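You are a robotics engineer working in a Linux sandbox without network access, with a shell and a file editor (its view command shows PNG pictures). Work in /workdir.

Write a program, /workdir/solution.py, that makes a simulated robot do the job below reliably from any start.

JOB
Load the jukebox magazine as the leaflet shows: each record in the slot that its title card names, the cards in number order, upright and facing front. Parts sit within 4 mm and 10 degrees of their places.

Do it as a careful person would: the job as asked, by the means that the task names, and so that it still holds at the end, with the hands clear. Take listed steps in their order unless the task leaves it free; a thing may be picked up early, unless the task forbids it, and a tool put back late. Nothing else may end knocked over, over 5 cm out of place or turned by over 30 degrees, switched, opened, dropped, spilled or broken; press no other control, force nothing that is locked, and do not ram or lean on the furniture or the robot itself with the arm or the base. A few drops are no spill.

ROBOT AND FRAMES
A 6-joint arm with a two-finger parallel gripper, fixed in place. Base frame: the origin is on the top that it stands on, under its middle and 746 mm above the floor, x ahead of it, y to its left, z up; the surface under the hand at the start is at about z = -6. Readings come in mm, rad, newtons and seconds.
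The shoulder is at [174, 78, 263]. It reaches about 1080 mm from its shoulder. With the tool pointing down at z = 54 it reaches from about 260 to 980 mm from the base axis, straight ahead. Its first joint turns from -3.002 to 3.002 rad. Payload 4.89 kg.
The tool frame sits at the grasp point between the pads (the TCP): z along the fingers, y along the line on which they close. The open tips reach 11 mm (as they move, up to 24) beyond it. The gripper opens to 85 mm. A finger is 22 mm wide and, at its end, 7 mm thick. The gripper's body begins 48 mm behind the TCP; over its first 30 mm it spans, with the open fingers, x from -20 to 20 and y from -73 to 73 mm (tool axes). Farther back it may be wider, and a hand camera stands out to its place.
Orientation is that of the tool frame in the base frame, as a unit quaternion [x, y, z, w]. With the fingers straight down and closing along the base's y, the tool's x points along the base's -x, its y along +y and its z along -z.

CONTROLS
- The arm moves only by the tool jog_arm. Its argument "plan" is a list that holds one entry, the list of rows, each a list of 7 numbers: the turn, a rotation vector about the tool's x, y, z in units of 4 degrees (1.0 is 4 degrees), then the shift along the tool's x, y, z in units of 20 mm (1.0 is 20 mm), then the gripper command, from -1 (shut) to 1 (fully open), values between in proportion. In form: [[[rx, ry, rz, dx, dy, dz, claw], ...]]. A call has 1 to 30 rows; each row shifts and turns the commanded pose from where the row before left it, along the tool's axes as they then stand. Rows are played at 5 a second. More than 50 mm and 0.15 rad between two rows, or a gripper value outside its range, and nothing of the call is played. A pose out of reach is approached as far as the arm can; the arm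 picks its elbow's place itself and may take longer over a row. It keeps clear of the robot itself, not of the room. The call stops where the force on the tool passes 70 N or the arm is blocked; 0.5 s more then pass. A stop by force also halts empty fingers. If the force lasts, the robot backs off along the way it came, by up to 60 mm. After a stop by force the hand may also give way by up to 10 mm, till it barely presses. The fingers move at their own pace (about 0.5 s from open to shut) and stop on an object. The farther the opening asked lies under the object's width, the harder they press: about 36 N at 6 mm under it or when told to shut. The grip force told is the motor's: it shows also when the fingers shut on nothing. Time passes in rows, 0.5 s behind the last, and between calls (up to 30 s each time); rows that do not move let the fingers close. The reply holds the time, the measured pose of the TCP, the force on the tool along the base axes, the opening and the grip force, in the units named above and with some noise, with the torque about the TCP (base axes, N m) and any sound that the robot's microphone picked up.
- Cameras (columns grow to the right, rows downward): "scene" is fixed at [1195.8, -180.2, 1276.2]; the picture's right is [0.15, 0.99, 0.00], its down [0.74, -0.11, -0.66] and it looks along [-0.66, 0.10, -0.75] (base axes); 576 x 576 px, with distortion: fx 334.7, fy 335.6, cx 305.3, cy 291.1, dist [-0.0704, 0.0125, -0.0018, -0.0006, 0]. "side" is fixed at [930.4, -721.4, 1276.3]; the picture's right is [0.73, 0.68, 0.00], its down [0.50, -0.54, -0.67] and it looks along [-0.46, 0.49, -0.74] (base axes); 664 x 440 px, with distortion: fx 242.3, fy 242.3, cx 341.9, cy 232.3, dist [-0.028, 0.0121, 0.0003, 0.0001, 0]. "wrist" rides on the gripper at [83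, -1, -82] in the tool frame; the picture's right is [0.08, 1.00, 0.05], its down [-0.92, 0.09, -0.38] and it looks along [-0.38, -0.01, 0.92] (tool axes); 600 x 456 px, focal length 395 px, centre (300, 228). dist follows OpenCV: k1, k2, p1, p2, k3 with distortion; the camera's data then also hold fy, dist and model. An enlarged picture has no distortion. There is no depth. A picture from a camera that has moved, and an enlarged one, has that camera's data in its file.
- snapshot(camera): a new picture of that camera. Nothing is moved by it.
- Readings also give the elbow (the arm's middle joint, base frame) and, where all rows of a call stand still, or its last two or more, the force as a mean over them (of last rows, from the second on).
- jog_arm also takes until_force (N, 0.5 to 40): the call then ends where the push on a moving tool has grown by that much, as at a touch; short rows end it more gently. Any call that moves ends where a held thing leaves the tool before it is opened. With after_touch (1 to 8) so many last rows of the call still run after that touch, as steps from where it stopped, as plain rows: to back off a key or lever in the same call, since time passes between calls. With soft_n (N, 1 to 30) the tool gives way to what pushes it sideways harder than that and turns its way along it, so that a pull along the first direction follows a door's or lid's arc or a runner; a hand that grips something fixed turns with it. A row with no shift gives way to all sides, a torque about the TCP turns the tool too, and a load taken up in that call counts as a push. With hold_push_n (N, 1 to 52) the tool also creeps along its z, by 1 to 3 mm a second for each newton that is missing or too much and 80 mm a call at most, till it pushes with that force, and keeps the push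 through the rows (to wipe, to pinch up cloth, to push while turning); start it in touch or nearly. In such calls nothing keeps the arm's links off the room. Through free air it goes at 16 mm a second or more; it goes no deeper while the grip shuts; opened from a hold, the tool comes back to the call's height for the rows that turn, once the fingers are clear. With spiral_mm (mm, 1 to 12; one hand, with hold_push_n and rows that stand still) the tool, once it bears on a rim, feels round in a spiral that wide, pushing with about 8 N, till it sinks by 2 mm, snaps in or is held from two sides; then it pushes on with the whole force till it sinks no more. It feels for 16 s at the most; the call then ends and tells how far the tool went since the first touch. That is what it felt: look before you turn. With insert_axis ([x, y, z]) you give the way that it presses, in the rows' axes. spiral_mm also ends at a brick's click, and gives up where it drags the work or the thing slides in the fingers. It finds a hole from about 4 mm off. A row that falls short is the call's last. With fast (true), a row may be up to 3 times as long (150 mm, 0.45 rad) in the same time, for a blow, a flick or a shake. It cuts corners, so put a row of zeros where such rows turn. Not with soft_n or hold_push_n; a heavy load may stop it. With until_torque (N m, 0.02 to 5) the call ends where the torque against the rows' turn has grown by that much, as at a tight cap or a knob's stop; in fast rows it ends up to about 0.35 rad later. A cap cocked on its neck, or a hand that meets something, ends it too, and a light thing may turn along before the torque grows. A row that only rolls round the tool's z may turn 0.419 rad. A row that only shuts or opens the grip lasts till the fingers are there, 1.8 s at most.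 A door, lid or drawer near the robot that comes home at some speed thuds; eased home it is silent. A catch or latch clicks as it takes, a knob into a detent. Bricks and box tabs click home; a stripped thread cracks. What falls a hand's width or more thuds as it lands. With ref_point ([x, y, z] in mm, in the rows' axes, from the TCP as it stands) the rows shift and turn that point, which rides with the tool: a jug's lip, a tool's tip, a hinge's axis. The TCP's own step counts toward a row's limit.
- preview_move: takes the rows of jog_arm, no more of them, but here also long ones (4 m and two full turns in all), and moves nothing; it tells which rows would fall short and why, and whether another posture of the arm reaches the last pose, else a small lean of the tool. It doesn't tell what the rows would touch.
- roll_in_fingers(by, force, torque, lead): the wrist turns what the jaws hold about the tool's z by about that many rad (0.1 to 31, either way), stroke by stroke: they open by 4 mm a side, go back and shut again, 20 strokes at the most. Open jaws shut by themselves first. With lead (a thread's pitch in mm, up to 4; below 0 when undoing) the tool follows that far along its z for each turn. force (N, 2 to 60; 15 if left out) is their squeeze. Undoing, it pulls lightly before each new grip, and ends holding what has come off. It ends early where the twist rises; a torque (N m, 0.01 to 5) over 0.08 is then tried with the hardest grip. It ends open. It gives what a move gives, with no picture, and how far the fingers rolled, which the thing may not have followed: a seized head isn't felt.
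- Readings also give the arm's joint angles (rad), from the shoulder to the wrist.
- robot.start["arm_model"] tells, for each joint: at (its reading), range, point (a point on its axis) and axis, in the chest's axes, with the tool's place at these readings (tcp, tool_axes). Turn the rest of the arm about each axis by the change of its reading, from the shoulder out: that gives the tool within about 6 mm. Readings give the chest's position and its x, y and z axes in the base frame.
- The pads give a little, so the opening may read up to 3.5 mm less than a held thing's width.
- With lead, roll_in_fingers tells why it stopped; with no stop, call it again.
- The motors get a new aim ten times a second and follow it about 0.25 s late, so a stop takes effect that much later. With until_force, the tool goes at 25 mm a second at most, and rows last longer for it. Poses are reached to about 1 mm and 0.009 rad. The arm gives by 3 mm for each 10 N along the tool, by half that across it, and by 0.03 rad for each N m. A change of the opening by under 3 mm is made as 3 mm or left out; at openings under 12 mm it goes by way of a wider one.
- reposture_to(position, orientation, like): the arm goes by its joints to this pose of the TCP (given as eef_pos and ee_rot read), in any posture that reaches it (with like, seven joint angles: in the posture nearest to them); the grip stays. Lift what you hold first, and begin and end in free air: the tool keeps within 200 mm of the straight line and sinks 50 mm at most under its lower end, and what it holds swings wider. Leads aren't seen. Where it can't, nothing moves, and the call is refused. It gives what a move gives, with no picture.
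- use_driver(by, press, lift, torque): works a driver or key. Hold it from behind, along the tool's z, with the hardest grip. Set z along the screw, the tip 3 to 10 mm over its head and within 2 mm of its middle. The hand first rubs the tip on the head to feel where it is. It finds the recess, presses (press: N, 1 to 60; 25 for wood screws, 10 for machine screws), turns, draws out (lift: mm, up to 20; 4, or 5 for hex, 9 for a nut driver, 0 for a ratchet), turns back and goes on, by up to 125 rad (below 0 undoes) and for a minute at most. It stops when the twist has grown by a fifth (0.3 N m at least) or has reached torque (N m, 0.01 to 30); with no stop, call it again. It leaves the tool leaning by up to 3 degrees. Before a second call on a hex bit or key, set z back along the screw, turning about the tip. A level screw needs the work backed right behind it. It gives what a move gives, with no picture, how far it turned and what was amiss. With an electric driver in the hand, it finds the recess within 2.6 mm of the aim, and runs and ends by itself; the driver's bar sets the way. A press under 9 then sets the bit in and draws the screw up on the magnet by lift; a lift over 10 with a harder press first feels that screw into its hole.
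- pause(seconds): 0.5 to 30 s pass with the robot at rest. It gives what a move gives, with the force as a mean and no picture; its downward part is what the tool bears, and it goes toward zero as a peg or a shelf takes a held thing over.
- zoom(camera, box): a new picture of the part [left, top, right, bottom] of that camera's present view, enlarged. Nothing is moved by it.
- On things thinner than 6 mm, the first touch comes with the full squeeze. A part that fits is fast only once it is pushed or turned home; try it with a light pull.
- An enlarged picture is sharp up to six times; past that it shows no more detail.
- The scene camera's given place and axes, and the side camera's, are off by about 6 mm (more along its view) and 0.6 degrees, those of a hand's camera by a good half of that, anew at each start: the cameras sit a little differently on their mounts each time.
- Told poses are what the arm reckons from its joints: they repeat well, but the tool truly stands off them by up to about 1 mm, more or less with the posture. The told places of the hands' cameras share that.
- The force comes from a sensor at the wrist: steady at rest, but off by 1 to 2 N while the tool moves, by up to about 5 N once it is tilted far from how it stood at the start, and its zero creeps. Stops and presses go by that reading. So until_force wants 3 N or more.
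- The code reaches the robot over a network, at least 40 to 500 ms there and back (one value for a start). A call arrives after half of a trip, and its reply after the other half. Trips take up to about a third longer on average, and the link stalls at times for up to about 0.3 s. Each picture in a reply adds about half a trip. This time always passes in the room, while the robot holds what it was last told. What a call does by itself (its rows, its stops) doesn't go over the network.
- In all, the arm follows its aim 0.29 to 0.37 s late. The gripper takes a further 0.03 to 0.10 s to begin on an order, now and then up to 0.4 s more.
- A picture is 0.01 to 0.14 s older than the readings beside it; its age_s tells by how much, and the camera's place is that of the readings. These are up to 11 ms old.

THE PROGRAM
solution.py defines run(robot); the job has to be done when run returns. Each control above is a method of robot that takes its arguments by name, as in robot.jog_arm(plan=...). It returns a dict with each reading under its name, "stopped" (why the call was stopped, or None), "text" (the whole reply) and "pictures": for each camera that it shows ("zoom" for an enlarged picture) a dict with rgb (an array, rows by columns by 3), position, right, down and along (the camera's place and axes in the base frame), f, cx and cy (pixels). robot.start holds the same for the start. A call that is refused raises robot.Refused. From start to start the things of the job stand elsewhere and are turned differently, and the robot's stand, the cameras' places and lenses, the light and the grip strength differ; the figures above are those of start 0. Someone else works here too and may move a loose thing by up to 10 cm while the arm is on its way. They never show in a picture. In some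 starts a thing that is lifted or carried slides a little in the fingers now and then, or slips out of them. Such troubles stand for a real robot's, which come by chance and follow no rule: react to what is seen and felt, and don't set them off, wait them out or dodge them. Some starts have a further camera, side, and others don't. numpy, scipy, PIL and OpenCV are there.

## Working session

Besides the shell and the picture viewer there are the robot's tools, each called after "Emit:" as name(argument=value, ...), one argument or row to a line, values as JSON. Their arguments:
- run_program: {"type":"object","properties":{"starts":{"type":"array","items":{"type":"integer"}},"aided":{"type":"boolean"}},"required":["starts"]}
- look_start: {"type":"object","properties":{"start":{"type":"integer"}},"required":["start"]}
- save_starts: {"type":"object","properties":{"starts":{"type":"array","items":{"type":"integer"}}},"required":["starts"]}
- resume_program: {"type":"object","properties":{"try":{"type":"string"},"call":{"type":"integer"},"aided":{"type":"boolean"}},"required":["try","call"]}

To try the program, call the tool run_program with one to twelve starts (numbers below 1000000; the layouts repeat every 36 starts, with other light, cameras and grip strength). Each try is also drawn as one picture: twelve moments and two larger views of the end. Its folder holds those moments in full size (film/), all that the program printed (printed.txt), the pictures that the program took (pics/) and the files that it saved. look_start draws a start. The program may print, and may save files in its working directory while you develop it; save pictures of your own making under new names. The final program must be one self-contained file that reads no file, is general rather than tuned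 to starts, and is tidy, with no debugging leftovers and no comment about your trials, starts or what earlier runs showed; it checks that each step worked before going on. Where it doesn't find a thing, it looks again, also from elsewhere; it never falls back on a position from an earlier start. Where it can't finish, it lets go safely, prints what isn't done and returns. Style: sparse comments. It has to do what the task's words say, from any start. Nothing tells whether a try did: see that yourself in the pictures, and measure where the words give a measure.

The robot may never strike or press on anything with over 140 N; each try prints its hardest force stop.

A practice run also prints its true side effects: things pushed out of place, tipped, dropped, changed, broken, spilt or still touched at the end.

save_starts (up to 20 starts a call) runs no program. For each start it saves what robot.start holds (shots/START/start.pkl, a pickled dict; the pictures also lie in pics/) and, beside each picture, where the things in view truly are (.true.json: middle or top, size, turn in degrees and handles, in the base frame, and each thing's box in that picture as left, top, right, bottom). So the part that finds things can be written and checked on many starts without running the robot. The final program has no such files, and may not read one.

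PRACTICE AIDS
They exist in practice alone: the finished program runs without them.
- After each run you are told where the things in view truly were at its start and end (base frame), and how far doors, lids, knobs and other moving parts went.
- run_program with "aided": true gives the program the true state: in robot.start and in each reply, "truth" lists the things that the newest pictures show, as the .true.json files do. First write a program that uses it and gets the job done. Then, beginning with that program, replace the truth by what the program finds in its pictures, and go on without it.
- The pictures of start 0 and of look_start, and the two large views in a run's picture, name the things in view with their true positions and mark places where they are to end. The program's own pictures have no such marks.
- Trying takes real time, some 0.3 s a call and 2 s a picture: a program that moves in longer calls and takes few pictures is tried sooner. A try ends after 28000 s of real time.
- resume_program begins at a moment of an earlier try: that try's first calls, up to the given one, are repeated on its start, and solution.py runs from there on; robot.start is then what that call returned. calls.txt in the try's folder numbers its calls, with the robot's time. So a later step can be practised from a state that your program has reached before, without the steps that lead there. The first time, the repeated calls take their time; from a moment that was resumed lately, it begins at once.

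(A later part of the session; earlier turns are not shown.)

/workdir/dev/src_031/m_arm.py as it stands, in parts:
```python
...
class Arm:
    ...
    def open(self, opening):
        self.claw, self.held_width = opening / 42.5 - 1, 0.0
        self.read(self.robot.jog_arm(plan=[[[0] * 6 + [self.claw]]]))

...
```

```bash
cd /workdir && head -80 runs/031_start2026/calls.txt | cut -c1-220; cat src/p_site.py; cat src/e_fall.py
```

```text
1 1.2 s jog_arm
2 8.0 s jog_arm
3 9.4 s jog_arm
4 10.6 s pause
5 10.8 s zoom
6 15.0 s jog_arm
7 16.2 s pause
8 16.4 s zoom
9 23.3 s jog_arm
10 24.4 s pause
11 24.6 s zoom
12 28.3 s jog_arm
13 29.5 s pause
14 29.7 s zoom
15 33.2 s jog_arm
16 34.4 s pause
17 34.5 s zoom
18 36.2 s jog_arm
19 39.1 s jog_arm
20 42.9 s jog_arm
21 44.4 s jog_arm
22 46.0 s jog_arm
23 48.0 s jog_arm
24 49.2 s pause
25 49.4 s zoom
26 53.4 s jog_arm
27 54.6 s pause
28 54.8 s zoom
29 57.1 s jog_arm
30 58.2 s pause
31 58.4 s zoom
32 61.7 s jog_arm
33 62.9 s pause
34 63.0 s zoom
35 65.5 s jog_arm
36 66.7 s pause
37 66.9 s zoom
38 69.7 s jog_arm
39 71.3 s jog_arm
40 72.5 s pause
41 72.7 s zoom
42 74.0 s jog_arm
43 76.6 s jog_arm
44 78.0 s jog_arm
45 79.0 s jog_arm
46 82.2 s jog_arm
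47 83.5 s jog_arm
48 85.5 s jog_arm
49 87.1 s jog_arm
50 88.5 s jog_arm
51 89.7 s pause
52 89.8 s zoom
53 92.4 s jog_arm
54 93.5 s pause
55 93.7 s zoom
56 98.9 s jog_arm
57 100.0 s pause
58 100.2 s zoom
59 102.4 s jog_arm
60 103.6 s pause
61 103.8 s zoom
62 106.3 s jog_arm
63 107.4 s pause
64 107.6 s zoom
65 113.5 s jog_arm
66 114.7 s pause
67 114.8 s zoom
68 116.9 s jog_arm
69 118.0 s pause
70 118.2 s zoom
71 120.7 s jog_arm
72 121.9 s pause
73 122.0 s zoom
74 126.0 s jog_arm
75 127.4 s jog_arm
76 128.6 s pause
77 128.7 s zoom
78 130.0 s jog_arm
79 132.7 s jog_arm
80 133.9 s jog_arm

COLOURS = {'red': 0.0, 'orange': 0.33, 'yellow': 0.78, 'green': 2.1, 'blue': -2.35, 'purple': -1.45}


def likeness(rgb, colour):
    """1 where a pixel has about this hue and is not greyish."""
    rgb = np.nan_to_num(rgb)
    vivid = np.ptp(rgb, axis=-1) / (rgb.max(-1) + 10)
    return np.clip(vivid / 0.15 - 1.3, 0, 1) * np.clip(3 - abs(wrap(hue(rgb) - hue(colour))) / 0.2, 0, 1)


def match_hues(parts, hues):
    return linear_sum_assignment([[wrap(hue(part.colour) - other) ** 2 for other in hues] for part in parts])[1]


class Part:
    def __init__(self, name, frame, colour):
        self.name, self.frame, self.home, self.colour = name, frame, frame, colour
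        self.number = self.place = self.grip = None
        self.done, self.known, self.printed = False, True, True


class Eyes:
    def __init__(self, robot, arm):
        self.robot, self.arm, self.mount = robot, arm, np.zeros(6)
        view = View(robot.start['pictures']['wrist'], self.mount)
        self.camera = Frame(arm.pose.local(view.eye), arm.pose.axes.T @ view.axes)
        self.f, self.size = view.f, np.array(view.rgb.shape[1::-1])

    def picture(self, target=None, span=None):
        """A picture from where the hand is, enlarged to span mm around the target."""
        self.arm.settle()
        middle = half = self.size / 2
        if span:
            d = self.camera.local(self.arm.pose.local(target))
            half = half * min(1, span * self.f / d[2] / self.size[1])
            middle = np.clip(middle + d[:2] / d[2] * self.f, half, self.size - half)
        reply = self.robot.zoom(camera='wrist', box=np.r_[middle - half, middle + half].tolist())
        return View(reply['pictures']['zoom'], self.mount)

    def look(self, eye, target, head, span=None):
        sight, d = self.camera.axes @ [0, -0.12, 1], (target - eye) @ about_z(head)
        axes = tool_axes(head, np.arctan2(-d[0], -d[2]) - np.arctan2(-sight[0], sight[2]))
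        self.arm.fly(Frame(eye - axes @ self.camera.origin, axes))
        return self.picture(target, span)


class Site:
    """Finds the things on the table and keeps track of where they are."""

    def __init__(self, robot):
        self.arm = Arm(robot)
        self.eyes = Eyes(robot, self.arm)
        self.magazine = self.table = self.figures = self.holder = self.rack = None
        self.records, self.cards = [], []

    def look(self, frame, eye, target, head, span=None):
        """Looks from and at points (mm) of a frame, with the hand turned by head degrees from it."""
        level = Frame(frame.origin, frame.yaw)
        return self.eyes.look(level(eye), level(target), level.yaw + np.radians(head), span)

    def rise(self, height):
        if self.arm.pose.origin[2] < height:
            self.arm.move(self.arm.aim.at_height(height), step=30)

    def clear_view(self):
        """Takes the empty hand up and its fingers out of the picture."""
        self.rise(self.magazine(0, 0, 200)[2])
        self.arm.open(85)

    def stand_clear(self):
        """Sets down whatever is still held and takes the hand away."""
        if self.arm.held_width:
            self.arm.travel(self.arm.aim.at_height(self.table), step=3, until_force=5)
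            self.arm.withdraw()
        self.rise(300)
        self.arm.open(85)

    def survey(self):
        for _ in range(3):
            self.cards = []
            try:
                self.find_magazine()
                self.survey_cards()
                self.survey_records()
                return
            except Trouble as trouble:
                print(f'Looking again: {trouble}')
        raise Lost('the things of the job were not all found')

    def find_magazine(self):
        side, doubtful = np.sign(heading(self.arm.pose.origin) + 0.3), []
        for radius, azimuth in [(640, 0.6), (640, 0), (640, -0.6), (520, -1.2), (520, -0.3), (520, 0.3), (520, 1.2)]:
            self.rise(420)
            spot = about_z(side * azimuth - 0.3) @ [radius, 0, 0]
            score, guess = guess_magazine(self.eyes.look(spot + 570 * UP, spot, heading(spot) + 0.15))
            if score <= 0.75:
                doubtful.append((score, guess))
            elif self.measure_magazine(guess):
                return
        for _, guess in sorted(doubtful, key=lambda entry: -entry[0])[:2]:
            self.rise(420)
            if self.measure_magazine(guess_magazine(self.look(guess, (0, -60, 480), (0, 40, 0), -90))[1]):
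                return
        raise Trouble('the magazine was not found')

    def measure_magazine(self, guess):
        sightings = []
        for eye, head, span in [((-60, -90, 340), -112, 240), ((0, -90, 330), 90, 240),
                                ((90, -100, 290), 0, 280), ((30, -210, 240), -82, 230)]:
            view = self.look(guess, eye, (0, 0, 0), head, span)
            pixels = match_marks(view, guess, 60, 0.2, 10)
            if pixels is None and sightings:
                pixels = match_marks(view, guess, 10, 0.2, 7)
            if pixels is not None:
                sightings.append((view, pixels))
                guess = refit_magazine(view, pixels, guess)
            elif not sightings and head == 90:
                return False
        if len(sightings) < 3:
            return False
        if self.table is None:
            self.table = self.feel_table(Frame(guess(60, -130, 0), tool_axes(guess.yaw - 1.4)))
        self.magazine, self.eyes.mount, misfit = calibrate(sightings, guess, self.table)
        self.figures = strip_figures(sightings[-1][0], self.magazine)
        return misfit < 0.5

    def feel_table(self, pose):
        self.arm.open(0)
        self.arm.move(pose.at_height(150), pose.at_height(TIP + 20), step=25)
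        height = self.arm.touch(pose.at_height(TIP - 30)).origin[2] - TIP
        self.arm.move(pose.at_height(150))
        self.arm.open(85)
        return height

    def survey_cards(self):
        magazine, scale = self.magazine, self.magazine.scale
        area = magazine(grid(np.arange(150, 450, 2.0), np.arange(-200, 300, 1.5), CARD_HEIGHT))
        yaws, scores = magazine.yaw + np.radians(np.arange(-42, 43, 3)), []
        for eye, head, behind in [((280, -210, 270), -85, 0), ((330, -120, 330), -60, 0), ((300, 220, 360), 90, np.pi)]:
            view = self.look(magazine, eye, (280, 30, -30), head, 360)
            new = [frame for frame, score in find_cards(view, area, yaws + behind, scale, 6) if score > 0.7
                   and all(np.linalg.norm(frame.origin - card.frame.origin) > 25 for card in self.cards)]
            if new:
                middle = Frame(np.mean([frame.origin for frame in new], 0), new[0].yaw)
                views = [self.look(middle, (110, -170, 310), (0, 0, 0), -50, 230),
                         self.look(middle, (-40, -230, 290), (0, 0, 0), -95, 200)]
                for frame in new:
                    frame, support = fit_outline(views, CARD_STANDING, frame, [3, 3, 1, 0.03, 0.01, 0.03], (2, 1.5, 1))
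                    if support > 0.55:
                        self.cards.append(Part('card', frame, card_colour(views, frame)))
                        scores.append(number_scores(views, frame, self.figures))
            if len(self.cards) >= 6:
                break
        if len(self.cards) != 6:
            raise Trouble(f'{len(self.cards)} title cards were found instead of six')
        for card, score, slot in zip(self.cards, scores, linear_sum_assignment(scores, maximize=True)[1]):
            if score[slot] < 0.5:
                raise Trouble('the number on a title card cannot be read')
            card.number = slot + 1
        self.cards.sort(key=lambda card: card.number)
        for card, pocket, i in zip(self.cards, POCKETS, match_hues(self.cards, COLOURS.values())):
            card.place, card.name = Frame(pocket, 0.0), list(COLOURS)[i] + ' card'
        along = sum(card.home.axes[:, 0] * np.sign(card.home.axes[:, 0] @ magazine.axes[:, 0]) for card in self.cards)
        self.holder = Frame(np.mean([card.home.origin for card in self.cards], 0), heading(along), scale).at_height(self.table)

    def see_rack(self, shift):
        """Two pictures of the rack, and the records that stand in its slots."""
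        views = [self.look(self.magazine, (-50, shift - 110, 350), (-270, shift + 20, 60), -30, 430),
                 self.look(self.magazine, (-50, shift + 100, 350), (-270, shift + 20, 60), 20, 430)]
        return views, [Part('record', frame, record_colour(views, frame))
                       for frame, support in find_records(views, self.magazine) if support > 0.5]

    def survey_records(self):
        for shift in (0, -70, 40):
            found = self.see_rack(shift)[1]
            if len(found) == len(self.cards):
                break
        else:
            raise Trouble(f'{len(found)} records were found instead of six')
        self.records = [found[i] for i in match_hues(self.cards, [hue(record.colour) for record in found])]
        for record, card in zip(self.records, self.cards):
            record.name, record.number = card.name.replace('card', 'record'), card.number
            record.place = Frame(MARKS[card.number - 1] + [0, 85.8, RECORD_HEIGHT], -np.pi / 2)
        middle = np.mean([record.home.origin for record in found], 0)
        self.rack = Frame(middle, self.holder.axes, self.holder.scale).at_height(self.table)

    def seat(self, part):
        return Frame(self.magazine(part.place.origin), self.magazine.axes @ part.place.axes, self.magazine.scale)

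    def follow_magazine(self, view):
        """Updates the magazine's place from a picture; tells whether the picture shows it."""
        for reach, turn, needed in [(130, 0.6, 10), (5, 0.04, 3)]:
            pixels = match_marks(view, self.magazine, reach, turn, needed)
            if pixels is not None:
                self.magazine = refit_magazine(view, pixels, self.magazine)
                return True
        return False

    def refind_magazine(self, height=400):
        self.rise(self.magazine(0, 0, 310)[2])
        for x in (0, 70, -70):
            if self.follow_magazine(self.look(self.magazine, (x, -190, height), (x, 0, 0), -90, 340)):
                return
            score, guess = guess_magazine(self.look(self.magazine, (x, -60, 500), (x, 40, 0), -90))
            if score > 0.6:
                self.magazine = Frame(guess.origin, guess.yaw, self.magazine.scale).at_height(self.magazine.origin[2])
        raise Trouble('the magazine was not found again')

    def see_magazine(self, eye, target, head, span):
        view = self.look(self.magazine, eye, target, head, span)
        if self.follow_magazine(view):
            return view
        self.refind_magazine()
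        return self.look(self.magazine, eye, target, head, span)

    def obstacles(self, but):
        leaflet = Frame(self.magazine(0, 200, -MARK_HEIGHT), self.magazine.axes).turned(-0.55, 0, 0)
        return np.vstack([boxes(self.holder, (-900, 900, -900, 900, -900, 0)), boxes(leaflet, (-330, 70, 0, 200, 0, 330)),
                          magazine_boxes(self.magazine), holder_boxes(self.holder), rack_boxes(self.rack)]
                         + [record_boxes(record.frame) for record in self.records if record is not but]
                         + [card_box(card.frame) for card in self.cards if card is not but])

    def record_in(self, view, record, number):
        """The record's frame if the picture shows it down in this slot, else None."""
        seat = self.seat(record) + (number - record.number) * SLOT_PITCH * self.magazine.scale * self.magazine.axes[:, 0]
        frame, support = fit_outline([view], RECORD_TOP, seat, [5, 5, 0.05, 0.005, 1e-4, 0.005], (6, 4, 2.5, 1.5))
        alike = likeness(view.sample(frame(0.96 * RECORD_TOP.points[10:-10])), record.colour).mean()
        return frame if support > max(0.45, 0.95 - alike) and (abs(seat.local(frame.origin)) < [5, 8, 4]).all() else None

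    def check_record(self, record):
        x = record.place.origin[0]
        self.clear_view()
        frame = self.record_in(self.see_magazine((x / 2 + 130, -130, 320), (x / 2, 40, 50), -50, 300), record, record.number)
        record.frame, record.done = frame or record.frame, frame is not None

    def locate_record(self, record):
        self.clear_view()
        waiting = [other for other in self.records if not other.done]
        taken = np.array([other.frame.origin for other in self.records if other is not record])
        for shift in (0, -70, 40):
            views, found = self.see_rack(shift)
            frame, support = search_record(views, record.colour, record.home, taken)
            seen = support > 0.6 and np.linalg.norm(frame.origin - taken, axis=1).min() > 15
            if len(found) >= len(waiting):
                for other, i in zip(waiting, match_hues(waiting, [hue(part.colour) for part in found])):
                    other.frame = found[i].frame
                if not seen or np.linalg.norm(frame.origin - record.frame.origin) < 5:
                    return
            if seen:
                record.frame = frame
                return
            view = self.see_magazine((130 + shift, -130, 340), (0, 40, 50), -50, 340)
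            for number in set(range(1, 11)) - {other.number for other in self.records if other.done}:
                frame = self.record_in(view, record, number)
                if frame:
                    record.frame, record.done = frame, number == record.number
                    return
        raise Lost('it stands in neither the rack nor the magazine')

    def card_seated(self, card):
        seat = self.seat(card)
        turn = Rot.from_matrix(seat.axes.T @ card.frame.axes).as_rotvec() + [0.03, 0, 0]
        return card.printed and np.linalg.norm(card.frame.origin - seat.origin) < 3.5 and np.linalg.norm(turn) < 0.13

    def check_card(self, card):
        x = card.place.origin[0]
        self.clear_view()
        view = self.see_magazine((x / 2 + 110, -190, 240), (x / 2, -25, -10), -55, 200)
        slack = [3, 3, 0.3, 0.2, 0.02, 0.02]
        frame, support = fit_outline([view], CARD_STANDING, self.seat(card).turned(-0.07, 0, 0), slack, (2.5, 2, 1.5, 1))
        if support > 0.7:
            card.frame, card.printed = frame, print_seen([view], frame, self.obstacles(card)) > 0.12
        card.done = support > 0.7 and self.card_seated(card)

    def card_candidates(self, card, views, middle, reach):
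        others = np.array([other.frame.origin for other in self.cards if other is not card])

        def allowed(points):
            x, y, _ = self.magazine.local(points).T
            apart = np.linalg.norm(points[:, None] - others, axis=2).min(1) > 8
            return apart & ((y < 170) | (x > 150)) & (np.linalg.norm(points - middle, axis=1) < reach)

        found = search_card(views, card.colour, self.table, self.holder.scale, allowed)
        found = [(score, frame) for score, frame in found if score > 0.5 and allowed(frame.origin[None])[0]]
        return [frame for score, frame in found[:5] if score > found[0][0] - 0.08]

    def off_wood(self, view):
        """The picture without the things whose colour may be mistaken for a card's."""
        records = [record_boxes(record.frame) for record in self.records]
        return view.without(np.vstack([holder_boxes(self.holder), rack_boxes(self.rack), *records]))

    def inspect_card(self, card, spot):
        """The best fit of the card near a spot, as confidence, frame and whether its print was seen."""
        views = [self.look(Frame(spot, self.holder.yaw), eye, (0, 0, 0), head, 190)
                 for eye, head in [((-120, -10, 340), -90), ((20, -210, 280), -85), ((110, 90, 320), 40)]]
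        images, obstacles = [vividness(view, card.colour) for view in views], self.obstacles(card)
        guesses = [card.home] + [leaning(card.frame, angle) for angle in np.linspace(-0.36, 0.36, 13)]
        for some in (views, [self.off_wood(view) for view in views]):
            guesses += self.card_candidates(card, some, spot, 90)
        return max((fit_card(views, images, frame, obstacles) for frame in guesses), key=lambda fit: fit[0])

    def likely_spots(self, card):
        yield card.frame.origin
        for area in [card.frame.origin, self.holder(30, -150, 0), self.magazine(-40, -130, 0),
                     self.holder(170, 0, 0), self.magazine(-280, -160, 0)]:
            view = self.look(Frame(area, self.holder.yaw).at_height(self.table), (0, -150, 480), (0, 0, 0), -90)
            yield from (frame.origin for frame in self.card_candidates(card, [self.off_wood(view)], area, 400))
            yield from (self.holder(x, y, 0) for y in (-35, 35) for x in (-52, 52))

    def locate_card(self, card):
        self.clear_view()
        tried, fits = [], []
        for spot in self.likely_spots(card):
            if all(np.linalg.norm((spot - other)[:2]) > 35 for other in tried):
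                tried.append(np.r_[spot[:2], self.table + 20])
                fits.append(self.inspect_card(card, tried[-1]))
                if fits[-1][0] > max(0.6, 0.95 - 0.04 * len(tried)):
                    break
        confidence, frame, printed = max(fits, key=lambda fit: fit[0])
        if confidence < 0.6:
            raise Lost('it was not found again')
        if frame.origin[2] < self.table + 3.6:
            frame = frame.turned(*np.cross([0, np.sign(frame.axes[2, 1]), 0], frame.axes[2])).at_height(self.table + CARD[1] / 2)
        card.frame, card.printed = frame, printed
        self.see_magazine((110, -190, 300), (0, -25, -10), -55, 260)
        card.done = self.card_seated(card)


def vividness(view, colour):
    """Saturation of the pixels that have about this hue, as a share of the colour's own."""
    def saturation(rgb):
        return np.ptp(rgb, axis=-1) / (rgb.max(-1) + 15)

    rgb = cv2.GaussianBlur(view.rgb, (0, 0), 0.8)
    near = np.clip(3 - abs(wrap(hue(rgb) - hue(colour))) * saturation(colour) / 0.085, 0, 1)
    return (near * np.clip(saturation(rgb) / saturation(colour) - 0.35, 0, 0.75)).astype(np.float32)


def search_card(views, colour, table, scale, allowed):
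    """Scored frames, best first, of a card of this colour lying any way up at an allowed place."""
    images, rng = [vividness(view, colour) for view in views], np.random.default_rng(0)
    tints = [np.dstack([image, tint(cv2.GaussianBlur(view.rgb, (0, 0), 1))]) for view, image in zip(views, images)]
    rim = np.vstack([grid(np.linspace(-34, 34, 5), 0, [19, -19]).reshape(-1, 3),
                     grid([40, -40], 0, [16, 13, -12, -16]).reshape(-1, 3)])
    outward, label = np.trunc(rim / [40, 1, 19]), grid([-15, 0, 15], 0, [10, -10]).reshape(-1, 3)

    def score(centres, turns, gap):
        def placed(points, step):
            return centres[:, None] + scale * np.stack([points - step, points + step])[:, None] @ turns.swapaxes(1, 2)

        rims, labels, total = placed(rim, gap * outward), placed(label, label * [0, 0, 0.3]), 0
        for view, image in zip(views, tints):
            inside, outside = view.sample(rims, image)
            step, vivid = inside - outside, np.minimum(inside[..., 0] / 0.35, 1)
            edge = np.clip(np.linalg.norm(step[..., 1:], axis=-1) / 0.2 - 0.3, 0, 1)
            total += np.nan_to_num(vivid * (0.2 + 0.4 * edge) + 0.4 * np.clip(step[..., 0] / 0.2, -0.5, 1)).mean(1)
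            lighter = np.nan_to_num(np.clip(np.subtract(*view.sample(labels, whiteness(view))) / 0.4, 0, 1))
            total += 0.4 * np.sqrt(lighter[:, ::2].mean(1) * lighter[:, 1::2].mean(1)) * np.nan_to_num(vivid).mean(1)
        return total / len(views) - 0.02 * np.maximum(table - rims[0, ..., 2].min(1), 0)

    centres = []
    for view, image in zip(views, images):
        weights = image.astype(float).ravel() ** 3 + 1e-9
        rows, columns = np.unravel_index(rng.choice(image.size, 12000, p=weights / weights.sum()), image.shape)
        centres.append(view.on_plane(np.column_stack([columns, rows]), np.outer(table + 70 * rng.random(12000) ** 2, UP)))
    centres = np.vstack(centres)
    centres = centres[allowed(centres)]
    if len(centres) < 10:
        return []
    turns = Rot.from_euler('ZYX', rng.laplace([0, 0, np.pi / 2], [9, 0.35, 0.6], centres.shape)).as_matrix()
    scores = score(centres, turns, 4.5)
    for count, brood, gap, stride in [(400, 10, 4.5, 8), (120, 25, 4, 5), (40, 60, 2.5, 2.5), (16, 100, 1.6, 1.5)]:
        keep = np.argsort(-scores)[:count]
        centres, turns = centres[keep], turns[keep]
        for _ in range(9):
            steps = rng.normal(0, stride, (len(keep), brood, 6)) * np.linspace(0, 1, brood)[:, None]
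            steps = steps.reshape(-1, 6)
            centres = np.repeat(centres, brood, 0) + steps[:, :3]
            turns = np.repeat(turns, brood, 0) @ Rot.from_rotvec(steps[:, 3:] / [18, 35, 35]).as_matrix()
            scores = score(centres, turns, gap)
            best = scores.reshape(-1, brood).argmax(1) + brood * np.arange(len(keep))
            centres, turns, scores = centres[best], turns[best], scores[best]
    return [(scores[i], Frame(centres[i], turns[i], scale)) for i in np.argsort(-scores)]


def search_record(views, colour, home, taken):
    """Frame and support of a record of this colour that stands or leans near home, away from the places taken."""
    images = [np.dstack([vividness(view, colour), tint(cv2.GaussianBlur(view.rgb, (0, 0), 1))]) for view in views]
    rim = record_outline(np.linspace(-2.2, 2.2, 31)).points

    def placed(x):
        return home(x[:, :3]).reshape(-1, 3), home.axes @ Rot.from_euler('ZX', x[:, 3:]).as_matrix()

    def misfit(x):
        centres, turns = placed(x.T)
        rings = centres[:, None] + home.scale * np.multiply.outer([0.7, 0.96, 1.04], rim)[:, None] @ turns.swapaxes(1, 2)
        total = 0
        for view, image in zip(views, images):
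            face, inside, outside = view.sample(rings, image)
            vivid, edge = np.minimum(inside[..., 0] / 0.4, 1), np.minimum(np.linalg.norm(inside - outside, axis=-1) / 0.3, 1)
            total += np.nan_to_num(vivid * (0.2 + 0.6 * edge) + 0.2 * np.minimum(face[..., 0] / 0.4, 1)).mean(1)
        return (np.linalg.norm(centres[:, None] - taken, axis=2).min(1) < 20) - total / len(views)

    bounds = [(-170, 170), (-110, 110), (-35, 45), (-0.5, 0.5), (-0.7, 0.7)]
    best = differential_evolution(misfit, bounds, strategy='rand1bin', maxiter=250, popsize=60, recombination=0.9, seed=0,
                                  polish=False, updating='deferred', vectorized=True)
    (centre,), (axes,) = placed(best.x[None])
    return fit_outline(views, RECORD_TOP, Frame(centre, axes, home.scale), [5, 5, 5, 0.1, 1e-4, 0.1])


def flipped(frame):
    """The four frames that give a card the same outline."""
    return [Frame(frame.origin, frame.axes * signs, frame.scale) for signs in ([1, 1, 1], [-1, 1, -1], [1, -1, -1], [-1, -1, 1])]


def half_height(frame):
    return frame.scale * abs(frame.axes[2]) @ CARD / 2


def downhill(frame):
    """The level direction in which a card's face falls; its length is the sine of the slope."""
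    return frame.axes[:, 1] * np.sign(frame.axes[2, 1]) * [1, 1, 0]


def leaning(frame, angle):
    foot = Frame(frame.origin - half_height(frame) * UP, heading(frame.axes[:, 1]))
    return frame.carried(foot, foot.turned(0, angle, 0))


def rim_support(views, images, frame, obstacles):
    """Share of the card's visible rim that has its colour inside and another outside; all sides count."""
    good, seen = 0, 0
    for view, image in zip(views, images):
        points = CARD_RIM.silhouette(frame, view)
        pixels = view.project(frame(points))
        across = unit(view.project(frame(points + CARD_RIM.tangents)) - pixels)[:, ::-1] * [1, -1]
        outward = np.sign((across * (pixels - view.project(frame.origin))).sum(1, keepdims=True))
        across *= outward * 1.2 / view.pixel_size(frame.origin)
        step = np.linalg.norm(tint(view.at(pixels - across)) - tint(view.at(pixels + across)), axis=1)
        visible = view.sees(frame(points + 5 * CARD_RIM.normals), obstacles)
        vivid = view.at(pixels - across, image)
        good += visible * np.nan_to_num(np.clip(step / 0.15 - 0.7, 0, 1) * np.minimum(vivid / 0.2, 1))
        seen += visible
    good, seen = np.array([good, seen]) @ (CARD_RIM.normals @ np.vstack([np.eye(3)[::2], -np.eye(3)[::2]]).T > 0.5)
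    return 0.6 * good.sum() / max(seen.sum(), 24 * len(views)) + 0.4 * ((good + 2) / (seen + 2)).min() * min(1, good.sum() / 40)


def print_seen(views, frame, obstacles):
    """How well the label stands out from the visible part of the band and the number box."""
    contrasts = [0]
    for view in views:
        label, band, box = (view.sample(frame(points), whiteness(view))[view.sees(frame(points), obstacles)]
                            for points in (CARD_LABEL, np.vstack([CARD_BAND, CARD_BAND * [1, 1, -1]]), CARD_BOX))
        if unit(frame.local(view.eye))[1] < -0.15 and len(label) > 3 and len(band) > 3:
            contrasts.append(np.median(label) - max(np.percentile(some, 70) for some in (band, box) if len(some)))
    return max(contrasts)


def fit_card(views, images, frame, obstacles):
    """Refines a card's frame; gives its confidence, the frame, and whether its print was seen."""
    slack = [5, 5, 5, 0.3, 0.2, 0.2]
    flips = flipped(fit_outline(views, CARD_RIM, frame, slack, (1.5, 1.5, 1, 1), obstacles)[0])
    prints = [print_seen(views, flip, obstacles) for flip in flips]
    printed = max(prints) > 0.25
    if printed:
        frame = fit_outline(views, CARD_EDGES, flips[np.argmax(prints)], slack, (1.5, 1), obstacles)[0]
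    else:
        frame = max(flips, key=lambda flip: sum(unit(flip.local(view.eye))[1] ** 3 for view in views))
    sunk = clearance(card_box(frame, 15), obstacles) < -3
    return rim_support(views, images, frame, obstacles) + 0.15 * printed - 0.5 * sunk, frame, printed
```

View /workdir/runs/031_start2026/film.png

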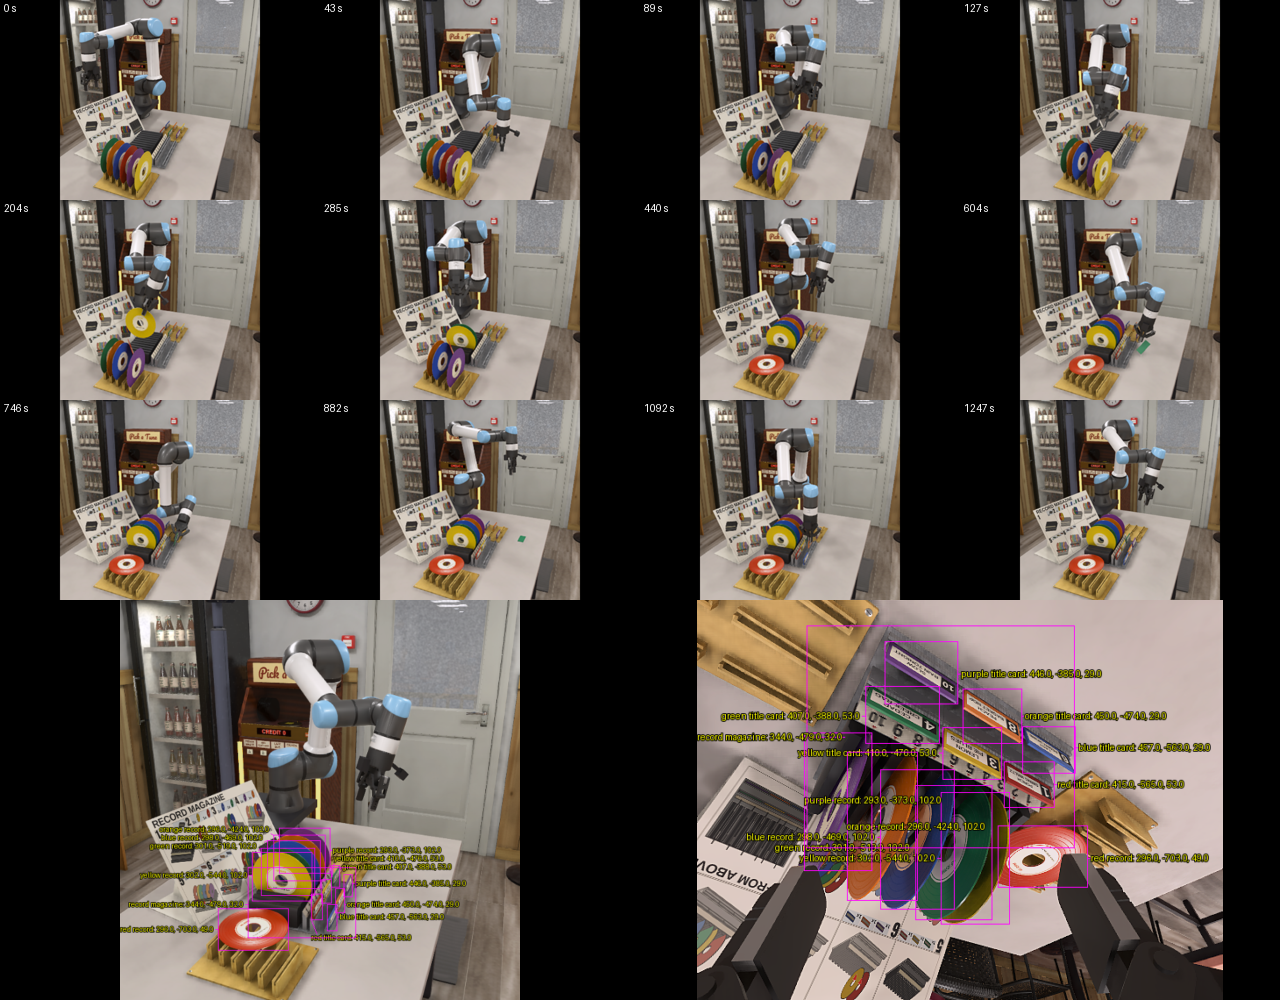

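```bash
cd /workdir && sed -n 80,135p runs/031_start2026/calls.txt | tr '\n' ';'; ls runs/031_start2026/pics/*.png | wc -l; ls runs/031_start2026/pics/*.png | head -60 | xargs -n1 basename | tr '\n' ' '; python3 -c "
from PIL import Image, ImageDraw
import glob
fs=sorted(glob.glob('runs/031_start2026/pics/*_zoom.png'))[8:24]
W,H=400,304
im=Image.new('RGB',(4*W,4*H))
for i,f in enumerate(fs):
    a=Image.open(f).convert('RGB').resize((W,H)); ImageDraw.Draw(a).text((5,5),f[-12:],fill=(255,0,255)); im.paste(a,(i%4*W,i//4*H))
im.save('/tmp/m2026.png')
"
```

```text
80 133.9 s jog_arm;81 135.1 s jog_arm;82 137.1 s jog_arm;83 138.6 s jog_arm;84 140.2 s jog_arm;85 142.6 s jog_arm;86 143.8 s pause;87 143.9 s zoom;88 146.4 s jog_arm;89 147.6 s pause;90 147.8 s zoom;91 153.1 s jog_arm;92 154.2 s pause;93 154.4 s zoom;94 156.6 s jog_arm;95 157.8 s pause;96 157.9 s zoom;97 160.5 s jog_arm;98 161.6 s pause;99 161.8 s zoom;100 167.3 s jog_arm;101 168.5 s pause;102 168.6 s zoom;103 170.7 s jog_arm;104 171.8 s pause;105 172.0 s zoom;106 174.5 s jog_arm;107 175.7 s pause;108 175.9 s zoom;109 181.7 s jog_arm;110 182.9 s pause;111 183.1 s zoom;112 184.9 s jog_arm;113 187.6 s jog_arm;114 188.7 s pause;115 188.9 s zoom;116 190.2 s jog_arm;117 192.8 s jog_arm;118 194.1 s jog_arm;119 195.1 s jog_arm;120 200.1 s jog_arm;121 201.3 s pause;122 201.4 s zoom;123 204.0 s jog_arm;124 208.6 s jog_arm;125 209.8 s pause;126 214.7 s jog_arm;127 216.4 s jog_arm;128 217.8 s jog_arm;129 219.1 s jog_arm;130 220.7 s jog_arm;131 222.7 s jog_arm;132 223.9 s pause;133 224.0 s zoom;134 225.6 s jog_arm;135 228.0 s jog_arm;145
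000_scene.png 000_side.png 000_wrist.png 006_zoom.png 010_zoom.png 014_zoom.png 018_zoom.png 022_zoom.png 032_zoom.png 036_zoom.png 039_zoom.png 043_zoom.png 046_zoom.png 052_zoom.png 066_zoom.png 069_zoom.png 074_zoom.png 077_zoom.png 081_zoom.png 085_zoom.png 088_zoom.png 092_zoom.png 097_zoom.png 109_zoom.png 112_zoom.png 116_zoom.png 119_zoom.png 123_zoom.png 126_zoom.png 130_zoom.png 133_zoom.png 137_zoom.png 141_zoom.png 149_zoom.png 162_zoom.png 167_zoom.png 175_zoom.png 187_zoom.png 192_zoom.png 198_zoom.png 201_zoom.png 206_zoom.png 214_zoom.png 226_zoom.png 230_zoom.png 240_zoom.png 243_zoom.png 247_zoom.png 250_zoom.png 253_zoom.png 257_zoom.png 265_zoom.png 277_zoom.png 281_zoom.png 289_zoom.png 301_zoom.png 307_zoom.png 314_zoom.png 318_zoom.png 352_zoom.png 
```

View /tmp/m2026.png

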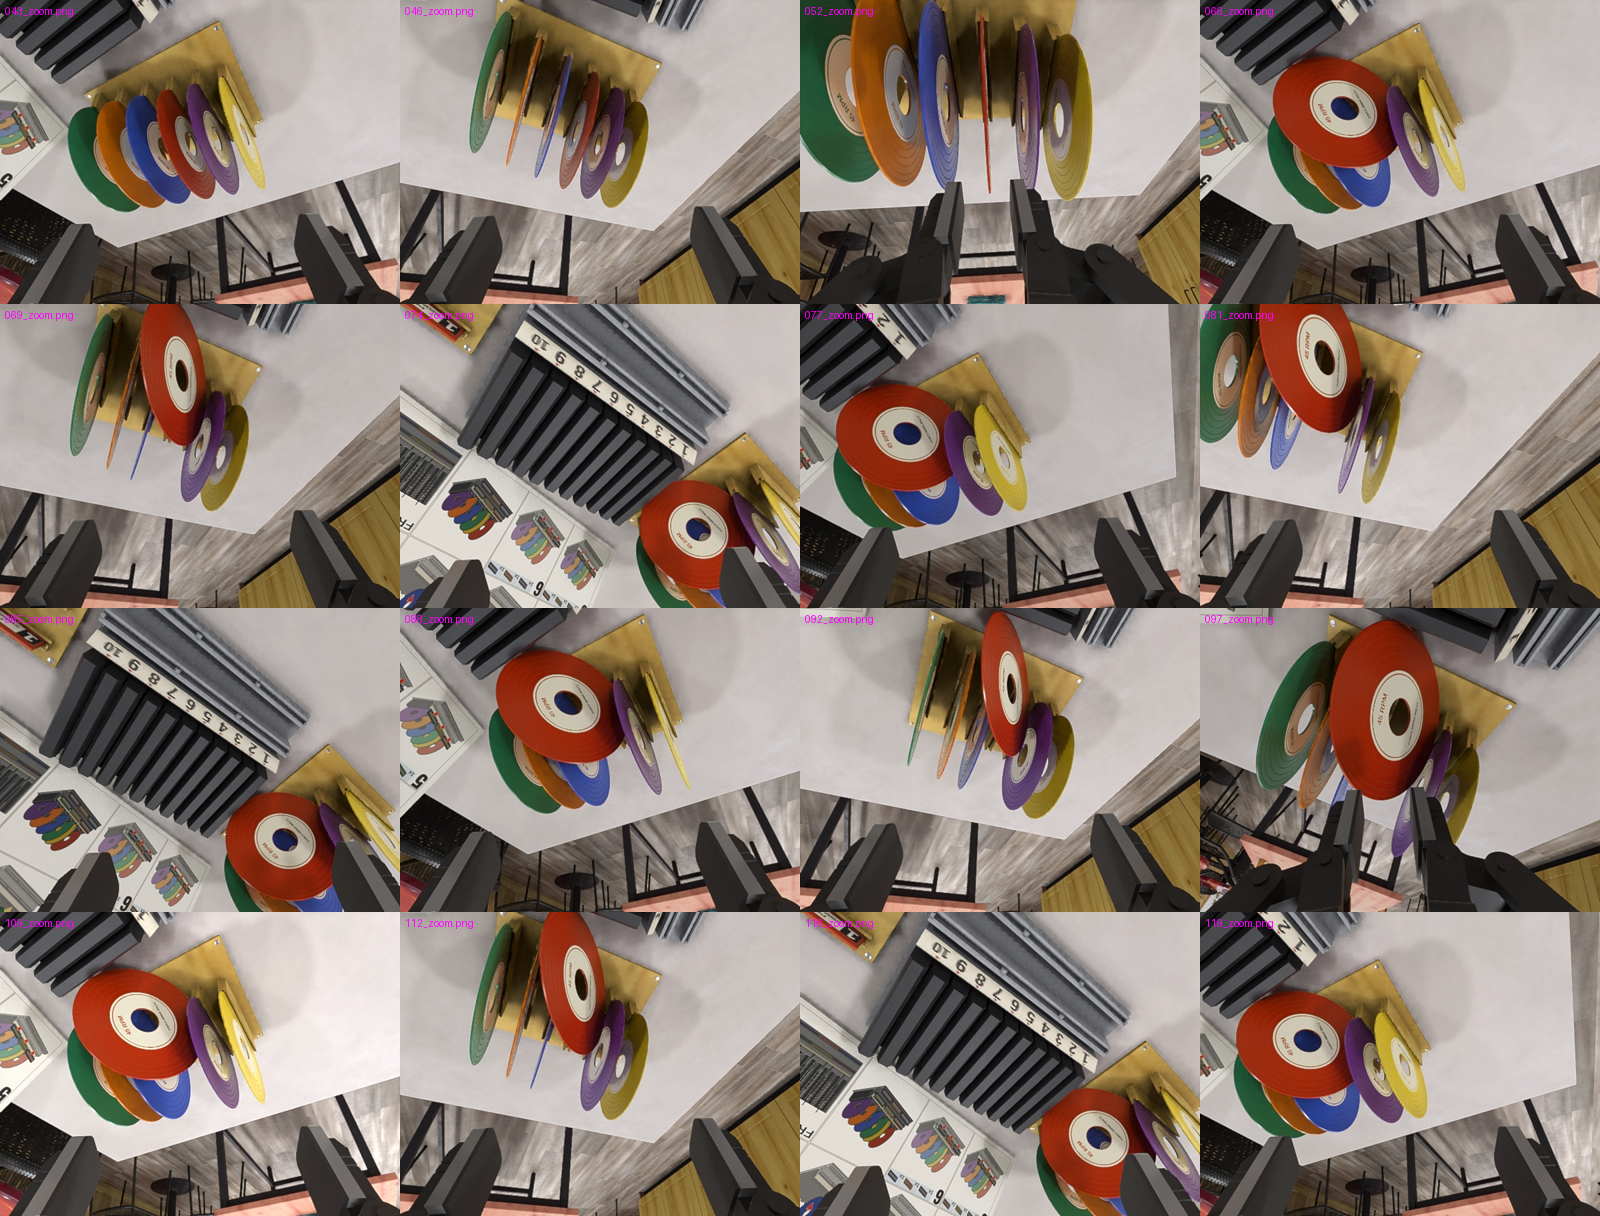

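```bash
cd /workdir && cat src/a_head.py src/c_rec.py src/k_room.py
```

```text
"""Loads the jukebox magazine: the records into their slots, then the title cards into the rails."""
from collections import namedtuple
from copy import deepcopy
from functools import lru_cache
from itertools import product

import cv2
import numpy as np
from scipy import ndimage
from scipy.optimize import differential_evolution, least_squares, linear_sum_assignment
from scipy.spatial.transform import Rotation as Rot

UP = np.array([0.0, 0.0, 1.0])


class Trouble(Exception):
    """A step did not work."""


class Slip(Trouble):
    """The held part has left the fingers."""


class Lost(Trouble):
    """A part cannot be found or reached."""


def unit(v):
    return np.asarray(v, float) / np.linalg.norm(v, axis=-1, keepdims=True)


def wrap(angle):
    return (angle + np.pi) % (2 * np.pi) - np.pi


def about_z(angle):
    c, s = np.cos(angle), np.sin(angle)
    return np.array([[c, -s, 0], [s, c, 0], [0, 0, 1.0]])


def heading(v):
    return np.arctan2(v[1], v[0])


def grid(xs, ys, zs):
    return np.squeeze(np.stack(np.meshgrid(xs, ys, zs, indexing='ij'), -1)).astype(float)


class Frame:
    """Place, axes and scale of a thing; calling it maps model points to the base frame."""

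    def __init__(self, origin, axes, scale=1.0):
        self.origin, self.scale = np.array(origin, float), scale
        self.axes = axes if np.ndim(axes) else about_z(axes)
        self.yaw = heading(self.axes[:, 0])

    def __call__(self, *point):
        return self.origin + self.scale * np.squeeze(point) @ self.axes.T

    def __add__(self, shift):
        return Frame(self.origin + shift, self.axes, self.scale)

    def at_height(self, z):
        return self + (z - self.origin[2]) * UP

    def local(self, points):
        return (points - self.origin) @ self.axes / self.scale

    def turned(self, *rotation):
        return Frame(self.origin, self.axes @ Rot.from_rotvec(rotation).as_matrix(), self.scale)

    def carried(self, before, after):
        """Where this frame is once the frame that it rides on has moved."""
        turn = after.axes @ before.axes.T
        return Frame(after.origin + turn @ (self.origin - before.origin), turn @ self.axes, self.scale)


class View:
    """A picture with its camera; mount is the camera's offset from its told pose."""

    def __init__(self, picture, mount):
        self.rgb = picture['rgb'].astype(np.float32)
        self.told = np.array(picture['position'], float)
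        self.told_axes = Rot.from_matrix(np.column_stack([picture[k] for k in ('right', 'down', 'along')])).as_matrix()
        self.f, self.middle = picture['f'], np.array([picture['cx'], picture['cy']]) - 0.5
        self.remount(mount)

    def remount(self, mount):
        self.eye = self.told + self.told_axes @ mount[:3]
        self.axes = self.told_axes @ Rot.from_rotvec(mount[3:]).as_matrix()

    def project(self, points):
        d = (points - self.eye) @ self.axes
        return d[..., :2] / np.maximum(d[..., 2:], 1) * self.f + self.middle

    def on_plane(self, pixels, point, normal=UP):
        rays = np.insert((pixels - self.middle) / self.f, 2, 1, axis=-1) @ self.axes.T
        return self.eye + rays * ((point - self.eye) @ normal / (rays @ normal))[..., None]

    def pixel_size(self, point):
        return (point - self.eye) @ self.axes[:, 2] / self.f

    def at(self, pixels, image=None):
        """Interpolated values at these pixels, NaN outside the picture."""
        image = self.rgb if image is None else image
        flat = pixels.reshape(-1, 2).astype(np.float32)
        padded = np.resize(flat, (len(flat) // 1024 + 1, 1024, 2))
        values = cv2.remap(image, padded, None, cv2.INTER_LINEAR, borderValue=(np.nan,) * 4)
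        return values.reshape((-1,) + image.shape[2:])[:len(flat)].reshape(pixels.shape[:-1] + image.shape[2:])

    def without(self, obstacles):
        """A copy with these boxes blacked out."""
        view, corners = deepcopy(self), grid([-1, 1], [-1, 1], [-1, 1]).reshape(-1, 3)
        for box in obstacles:
            hull = cv2.convexHull(self.project(box[0] + corners @ box[1:]).round().astype(np.int32))
            cv2.fillConvexPoly(view.rgb, hull, 0)
            cv2.polylines(view.rgb, [hull], True, 0, 7)
        return view

    def sees(self, points, obstacles):
        """Which of the points are in the picture and not behind one of these boxes."""
        inverse = obstacles[:, 1:] / (obstacles[:, 1:] ** 2).sum(2, keepdims=True)
        start = np.einsum('bij,nbj->nbi', inverse, points[:, None] - obstacles[:, 0])
        way = np.einsum('bij,nj->nbi', inverse, unit(self.eye - points)) + 1e-12
        enter, leave = np.sort([(-1 - start) / way, (1 - start) / way], 0)
        return (enter.max(2, initial=2) > leave.min(2)).all(1) & np.isfinite(self.sample(points)[:, 0])

    def sample(self, points, image=None):
        return self.at(self.project(points), image)


class Outline:
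    """Edge of a flat part in its own frame (x along it, y through it, z up), with outward normals."""

    def __init__(self, points, normals, thickness):
        self.points, self.normals = points, normals
        self.thickness = np.broadcast_to(thickness, len(points))
        self.tangents = np.cross(normals, [0, 1, 0])

    def part(self, keep):
        return Outline(self.points[keep], self.normals[keep], self.thickness[keep])

    def silhouette(self, frame, view):
        sight = frame.local(view.eye) - self.points
        side = -np.sign(sight[:, 1] * (sight * self.normals).sum(1))
        return self.points + np.outer(side * self.thickness, [0, 0.5, 0])


RECORD_RADIUS = 87.0
RECORD_HEIGHT = 41.0


def record_outline(angles):
    normals = np.column_stack([np.sin(angles), 0 * angles, np.cos(angles)])
    return Outline(RECORD_RADIUS * normals, normals, 2.0)


RECORD_TOP = record_outline(np.linspace(-1.5, 1.5, 61))


def tint(rgb):
    """Colour in which shading counts for little."""
    logs = np.log(rgb + 15)
    return logs - 0.7 * logs.mean(-1, keepdims=True)


def hue(rgb):
    r, g, b = np.moveaxis(rgb, -1, 0)
    return np.arctan2(np.sqrt(3) * (g - b), 2 * r - g - b)


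def edge_field(view, blur):
    """Colour edges as vectors of their doubled angle, about 1 long where they are clear."""
    gy, gx = np.gradient(cv2.GaussianBlur(tint(view.rgb), (0, 0), 1), axis=(0, 1))
    field = np.dstack([(gx * gx - gy * gy).sum(2), (2 * gx * gy).sum(2)])
    return cv2.GaussianBlur(field / ((gx * gx + gy * gy).sum(2, keepdims=True) + 0.003), (0, 0), blur)


def edge_support(view, field, points, tangents):
    pixels = view.project(points)
    du, dv = np.moveaxis(unit(view.project(points + tangents) - pixels), -1, 0)
    a, b = np.moveaxis(np.nan_to_num(view.at(pixels, field)), -1, 0)
    return a * (dv * dv - du * du) - b * 2 * du * dv


def fit_outline(views, outline, frame, slack, reaches=(4, 2.5, 1.5, 1.5), obstacles=np.zeros((0, 4, 3))):
    """Pulls a part's frame onto the colour edges; slack bounds its shift (mm) and turn (rad) per axis.

    Gives the frame and the share of the outline that lies on edges.
    """
    images = [tint(cv2.GaussianBlur(view.rgb, (0, 0), 0.7)) for view in views]

    def moved(x):
        return Frame(frame.origin + frame.axes @ x[:3], frame.axes @ Rot.from_rotvec(x[3:]).as_matrix(), frame.scale)

    def edges(view, image, now, reach):
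        points, mm = outline.silhouette(now, view), 1 / view.pixel_size(now.origin)
        pixels = view.project(now(points))
        across = unit(view.project(now(points + outline.tangents)) - pixels)[:, ::-1] * [1, -1]
        steps = np.arange(-reach * mm - 2, reach * mm + 2, 0.25)
        line = pixels[:, None] + steps[:, None] * across[:, None]
        strength, slope = (np.linalg.norm(np.nan_to_num(p[:, 6:] - p[:, :-6]), axis=2)
                           for p in (view.at(line, image), view.at(line)))
        steps = steps[3:-3]
        near = steps[(strength * np.exp(-0.5 * (steps / steps[0]) ** 2)).argmax(1)]
        weights = slope ** 2 * (abs(steps - near[:, None]) < 2) + 1e-9
        found = pixels + across * ((weights @ steps) / weights.sum(1))[:, None]
        clear = (strength.max(1) > 0.05) & view.sees(now(points + 5 * outline.normals), obstacles)
        return view, points[clear], found[clear], across[clear] / mm

    def gaps(x):
        return np.concatenate([((v.project(moved(x)(p).reshape(-1, 3)) - q) * n).sum(1) for v, p, q, n in seen])

    x = np.zeros(6)
    for reach in reaches:
        seen = [edges(view, image, moved(x), reach) for view, image in zip(views, images)]
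        for _ in range(3):
            weights = 1 / np.hypot(1, gaps(x) / (0.25 * reach))
            x = least_squares(lambda x: np.r_[gaps(x) * weights, x / slack], x, x_scale=slack).x
    return moved(x), (abs(gaps(x)) < 0.8).sum() / len(outline.points) / len(views)


def find_records(views, magazine):
    """Frames of the records that stand side by side, faces to the front, left of the magazine."""
    fields = [edge_field(view, 1.5 / view.pixel_size(magazine(-270, 20, 100))) for view in views]
    arc = record_outline(np.linspace(-1.3, 1.3, 11))
    centres = magazine(grid(np.arange(-380, -170, 3.0), np.arange(-220, 260, 2.5), RECORD_HEIGHT))
    best = 0, []
    for yaw in magazine.yaw + np.radians(np.arange(-39, 40, 3)):
        turned = Frame(np.zeros(3), yaw, magazine.scale)
        points = centres[:, :, None] + turned(arc.points)
        score = sum(edge_support(v, f, points, turned(arc.tangents)).mean(2) for v, f in zip(views, fields))
        total, frames = 0, []
        for _ in range(6):
            centre = centres[np.unravel_index(score.argmax(), score.shape)]
            total += score.max()
            frames.append(Frame(centre, yaw, magazine.scale))
            score[abs(frames[-1].local(centres)[..., 1]) < 30] = 0
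        best = max(best, (total, frames), key=lambda entry: entry[0])
    return [fit_outline(views, RECORD_TOP, frame, [5, 5, 2, 0.01, 1e-4, 0.05]) for frame in best[1]]


def record_colour(views, frame):
    view = max(views, key=lambda view: abs(unit(frame.local(view.eye))[1]))
    return np.nanmedian(view.sample(frame(0.96 * RECORD_TOP.points[15:-15])), axis=0)



def boxes(frame, *extents):
    """Boxes given as (x0, x1, y0, y1, z0, z1) in a frame; each becomes its centre and three half edges."""
    extents = np.reshape(extents, (-1, 3, 2))
    halves = frame.scale * np.ptp(extents, axis=2)[..., None] / 2 * frame.axes.T
    return np.concatenate([frame(extents.mean(2)).reshape(-1, 1, 3), halves], 1)


def clearance(some, others):
    """The smallest gap between two sets of boxes, negative where they overlap."""
    a, b = np.broadcast_arrays(some[:, None], others)
    edges = np.concatenate([a[..., 1:, :], b[..., 1:, :]], 2)
    across = np.cross(a[..., 1:, None, :], b[..., None, 1:, :]).reshape(a.shape[:2] + (9, 3))
    axes = unit(np.concatenate([edges, across], 2) + 1e-9).swapaxes(2, 3)
    return (abs((a - b)[..., :1, :] @ axes)[:, :, 0] - abs(edges @ axes).sum(2)).max(2).min()


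def tip_reach(opening):
    """How far the fingertips reach beyond the TCP."""
    return np.sqrt(57 ** 2 - (opening / 2 - 5) ** 2) - 33


def hand_boxes(pose, opening):
    y, z = opening / 2, tip_reach(opening)
    finger = np.array([(-11, 11, y, y + 6.5, z - 7, z), (-11, 11, y, y + 13.5, z - 38, z - 7),
                       (-13.5, 13.5, y, y + 32, z - 52, z - 38), (-13.5, 13.5, y, 52 + y / 2, -48, z - 52),
                       (-13.5, 13.5, 0, 64 + y / 5, -78, -48)])
    body = [(-20, 20, -38, 38, -190, -48), (-58, 40, -32, 32, -190, -82),
            (40, 106, -16, 16, -118, -76), (-60, 60, -60, 60, -300, -190)]
    return boxes(pose, *finger, *finger * [1, 1, -1, -1, 1, 1], *body)


def record_boxes(frame):
    turns = Rot.from_rotvec(grid(0, np.arange(4) * np.pi / 4, 0)).as_matrix()
    return np.vstack([boxes(Frame(frame.origin, frame.axes @ turn, frame.scale), (-87, 87, -1, 1, -36, 36)) for turn in turns])


def card_box(frame, shrink=0.0):
    return boxes(frame, np.outer(np.maximum(CARD / 2 - shrink, 0.1), [-1, 1]))


def magazine_boxes(frame):
    return boxes(frame, (-136, 136, -77, 158, -60, -54), (-134, 134, -72, -66, -54, -44), (-134, 134, -66, -60, -54, -39),
                 (-134, 134, -32, -26, -54, -20), (-134, 134, -26, -20, -54, -15), (-128, 128, -13, 3, -54, -12),
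                 (-128, 128, -7, 4, -12, 2), (-131, 131, 15, 156, -54, 4))


# The holder's frame lies on the table amid its slots, which are listed from the front.
HOLDER_SLOTS = [(x, y) for y in (-55, 0, 55) for x in (52, -52)]


def holder_boxes(frame):
    walls = [(x - 45, x + 45, y + front, y + front + 6.5, 6, top)
             for x, y in HOLDER_SLOTS for front, top in ((-6.5, 15), (0, 20))]
    return boxes(frame, (-108, 108, -79, 79, 0, 6), *walls)


def rack_boxes(frame):
    slots = [(y / 4 - 66, y / 4 + 66, y - 7, y + 7, 6, 45) for y in range(-100, 101, 40)]
    return boxes(frame, (-100, 100, -124, 124, 0, 6), *slots)
```

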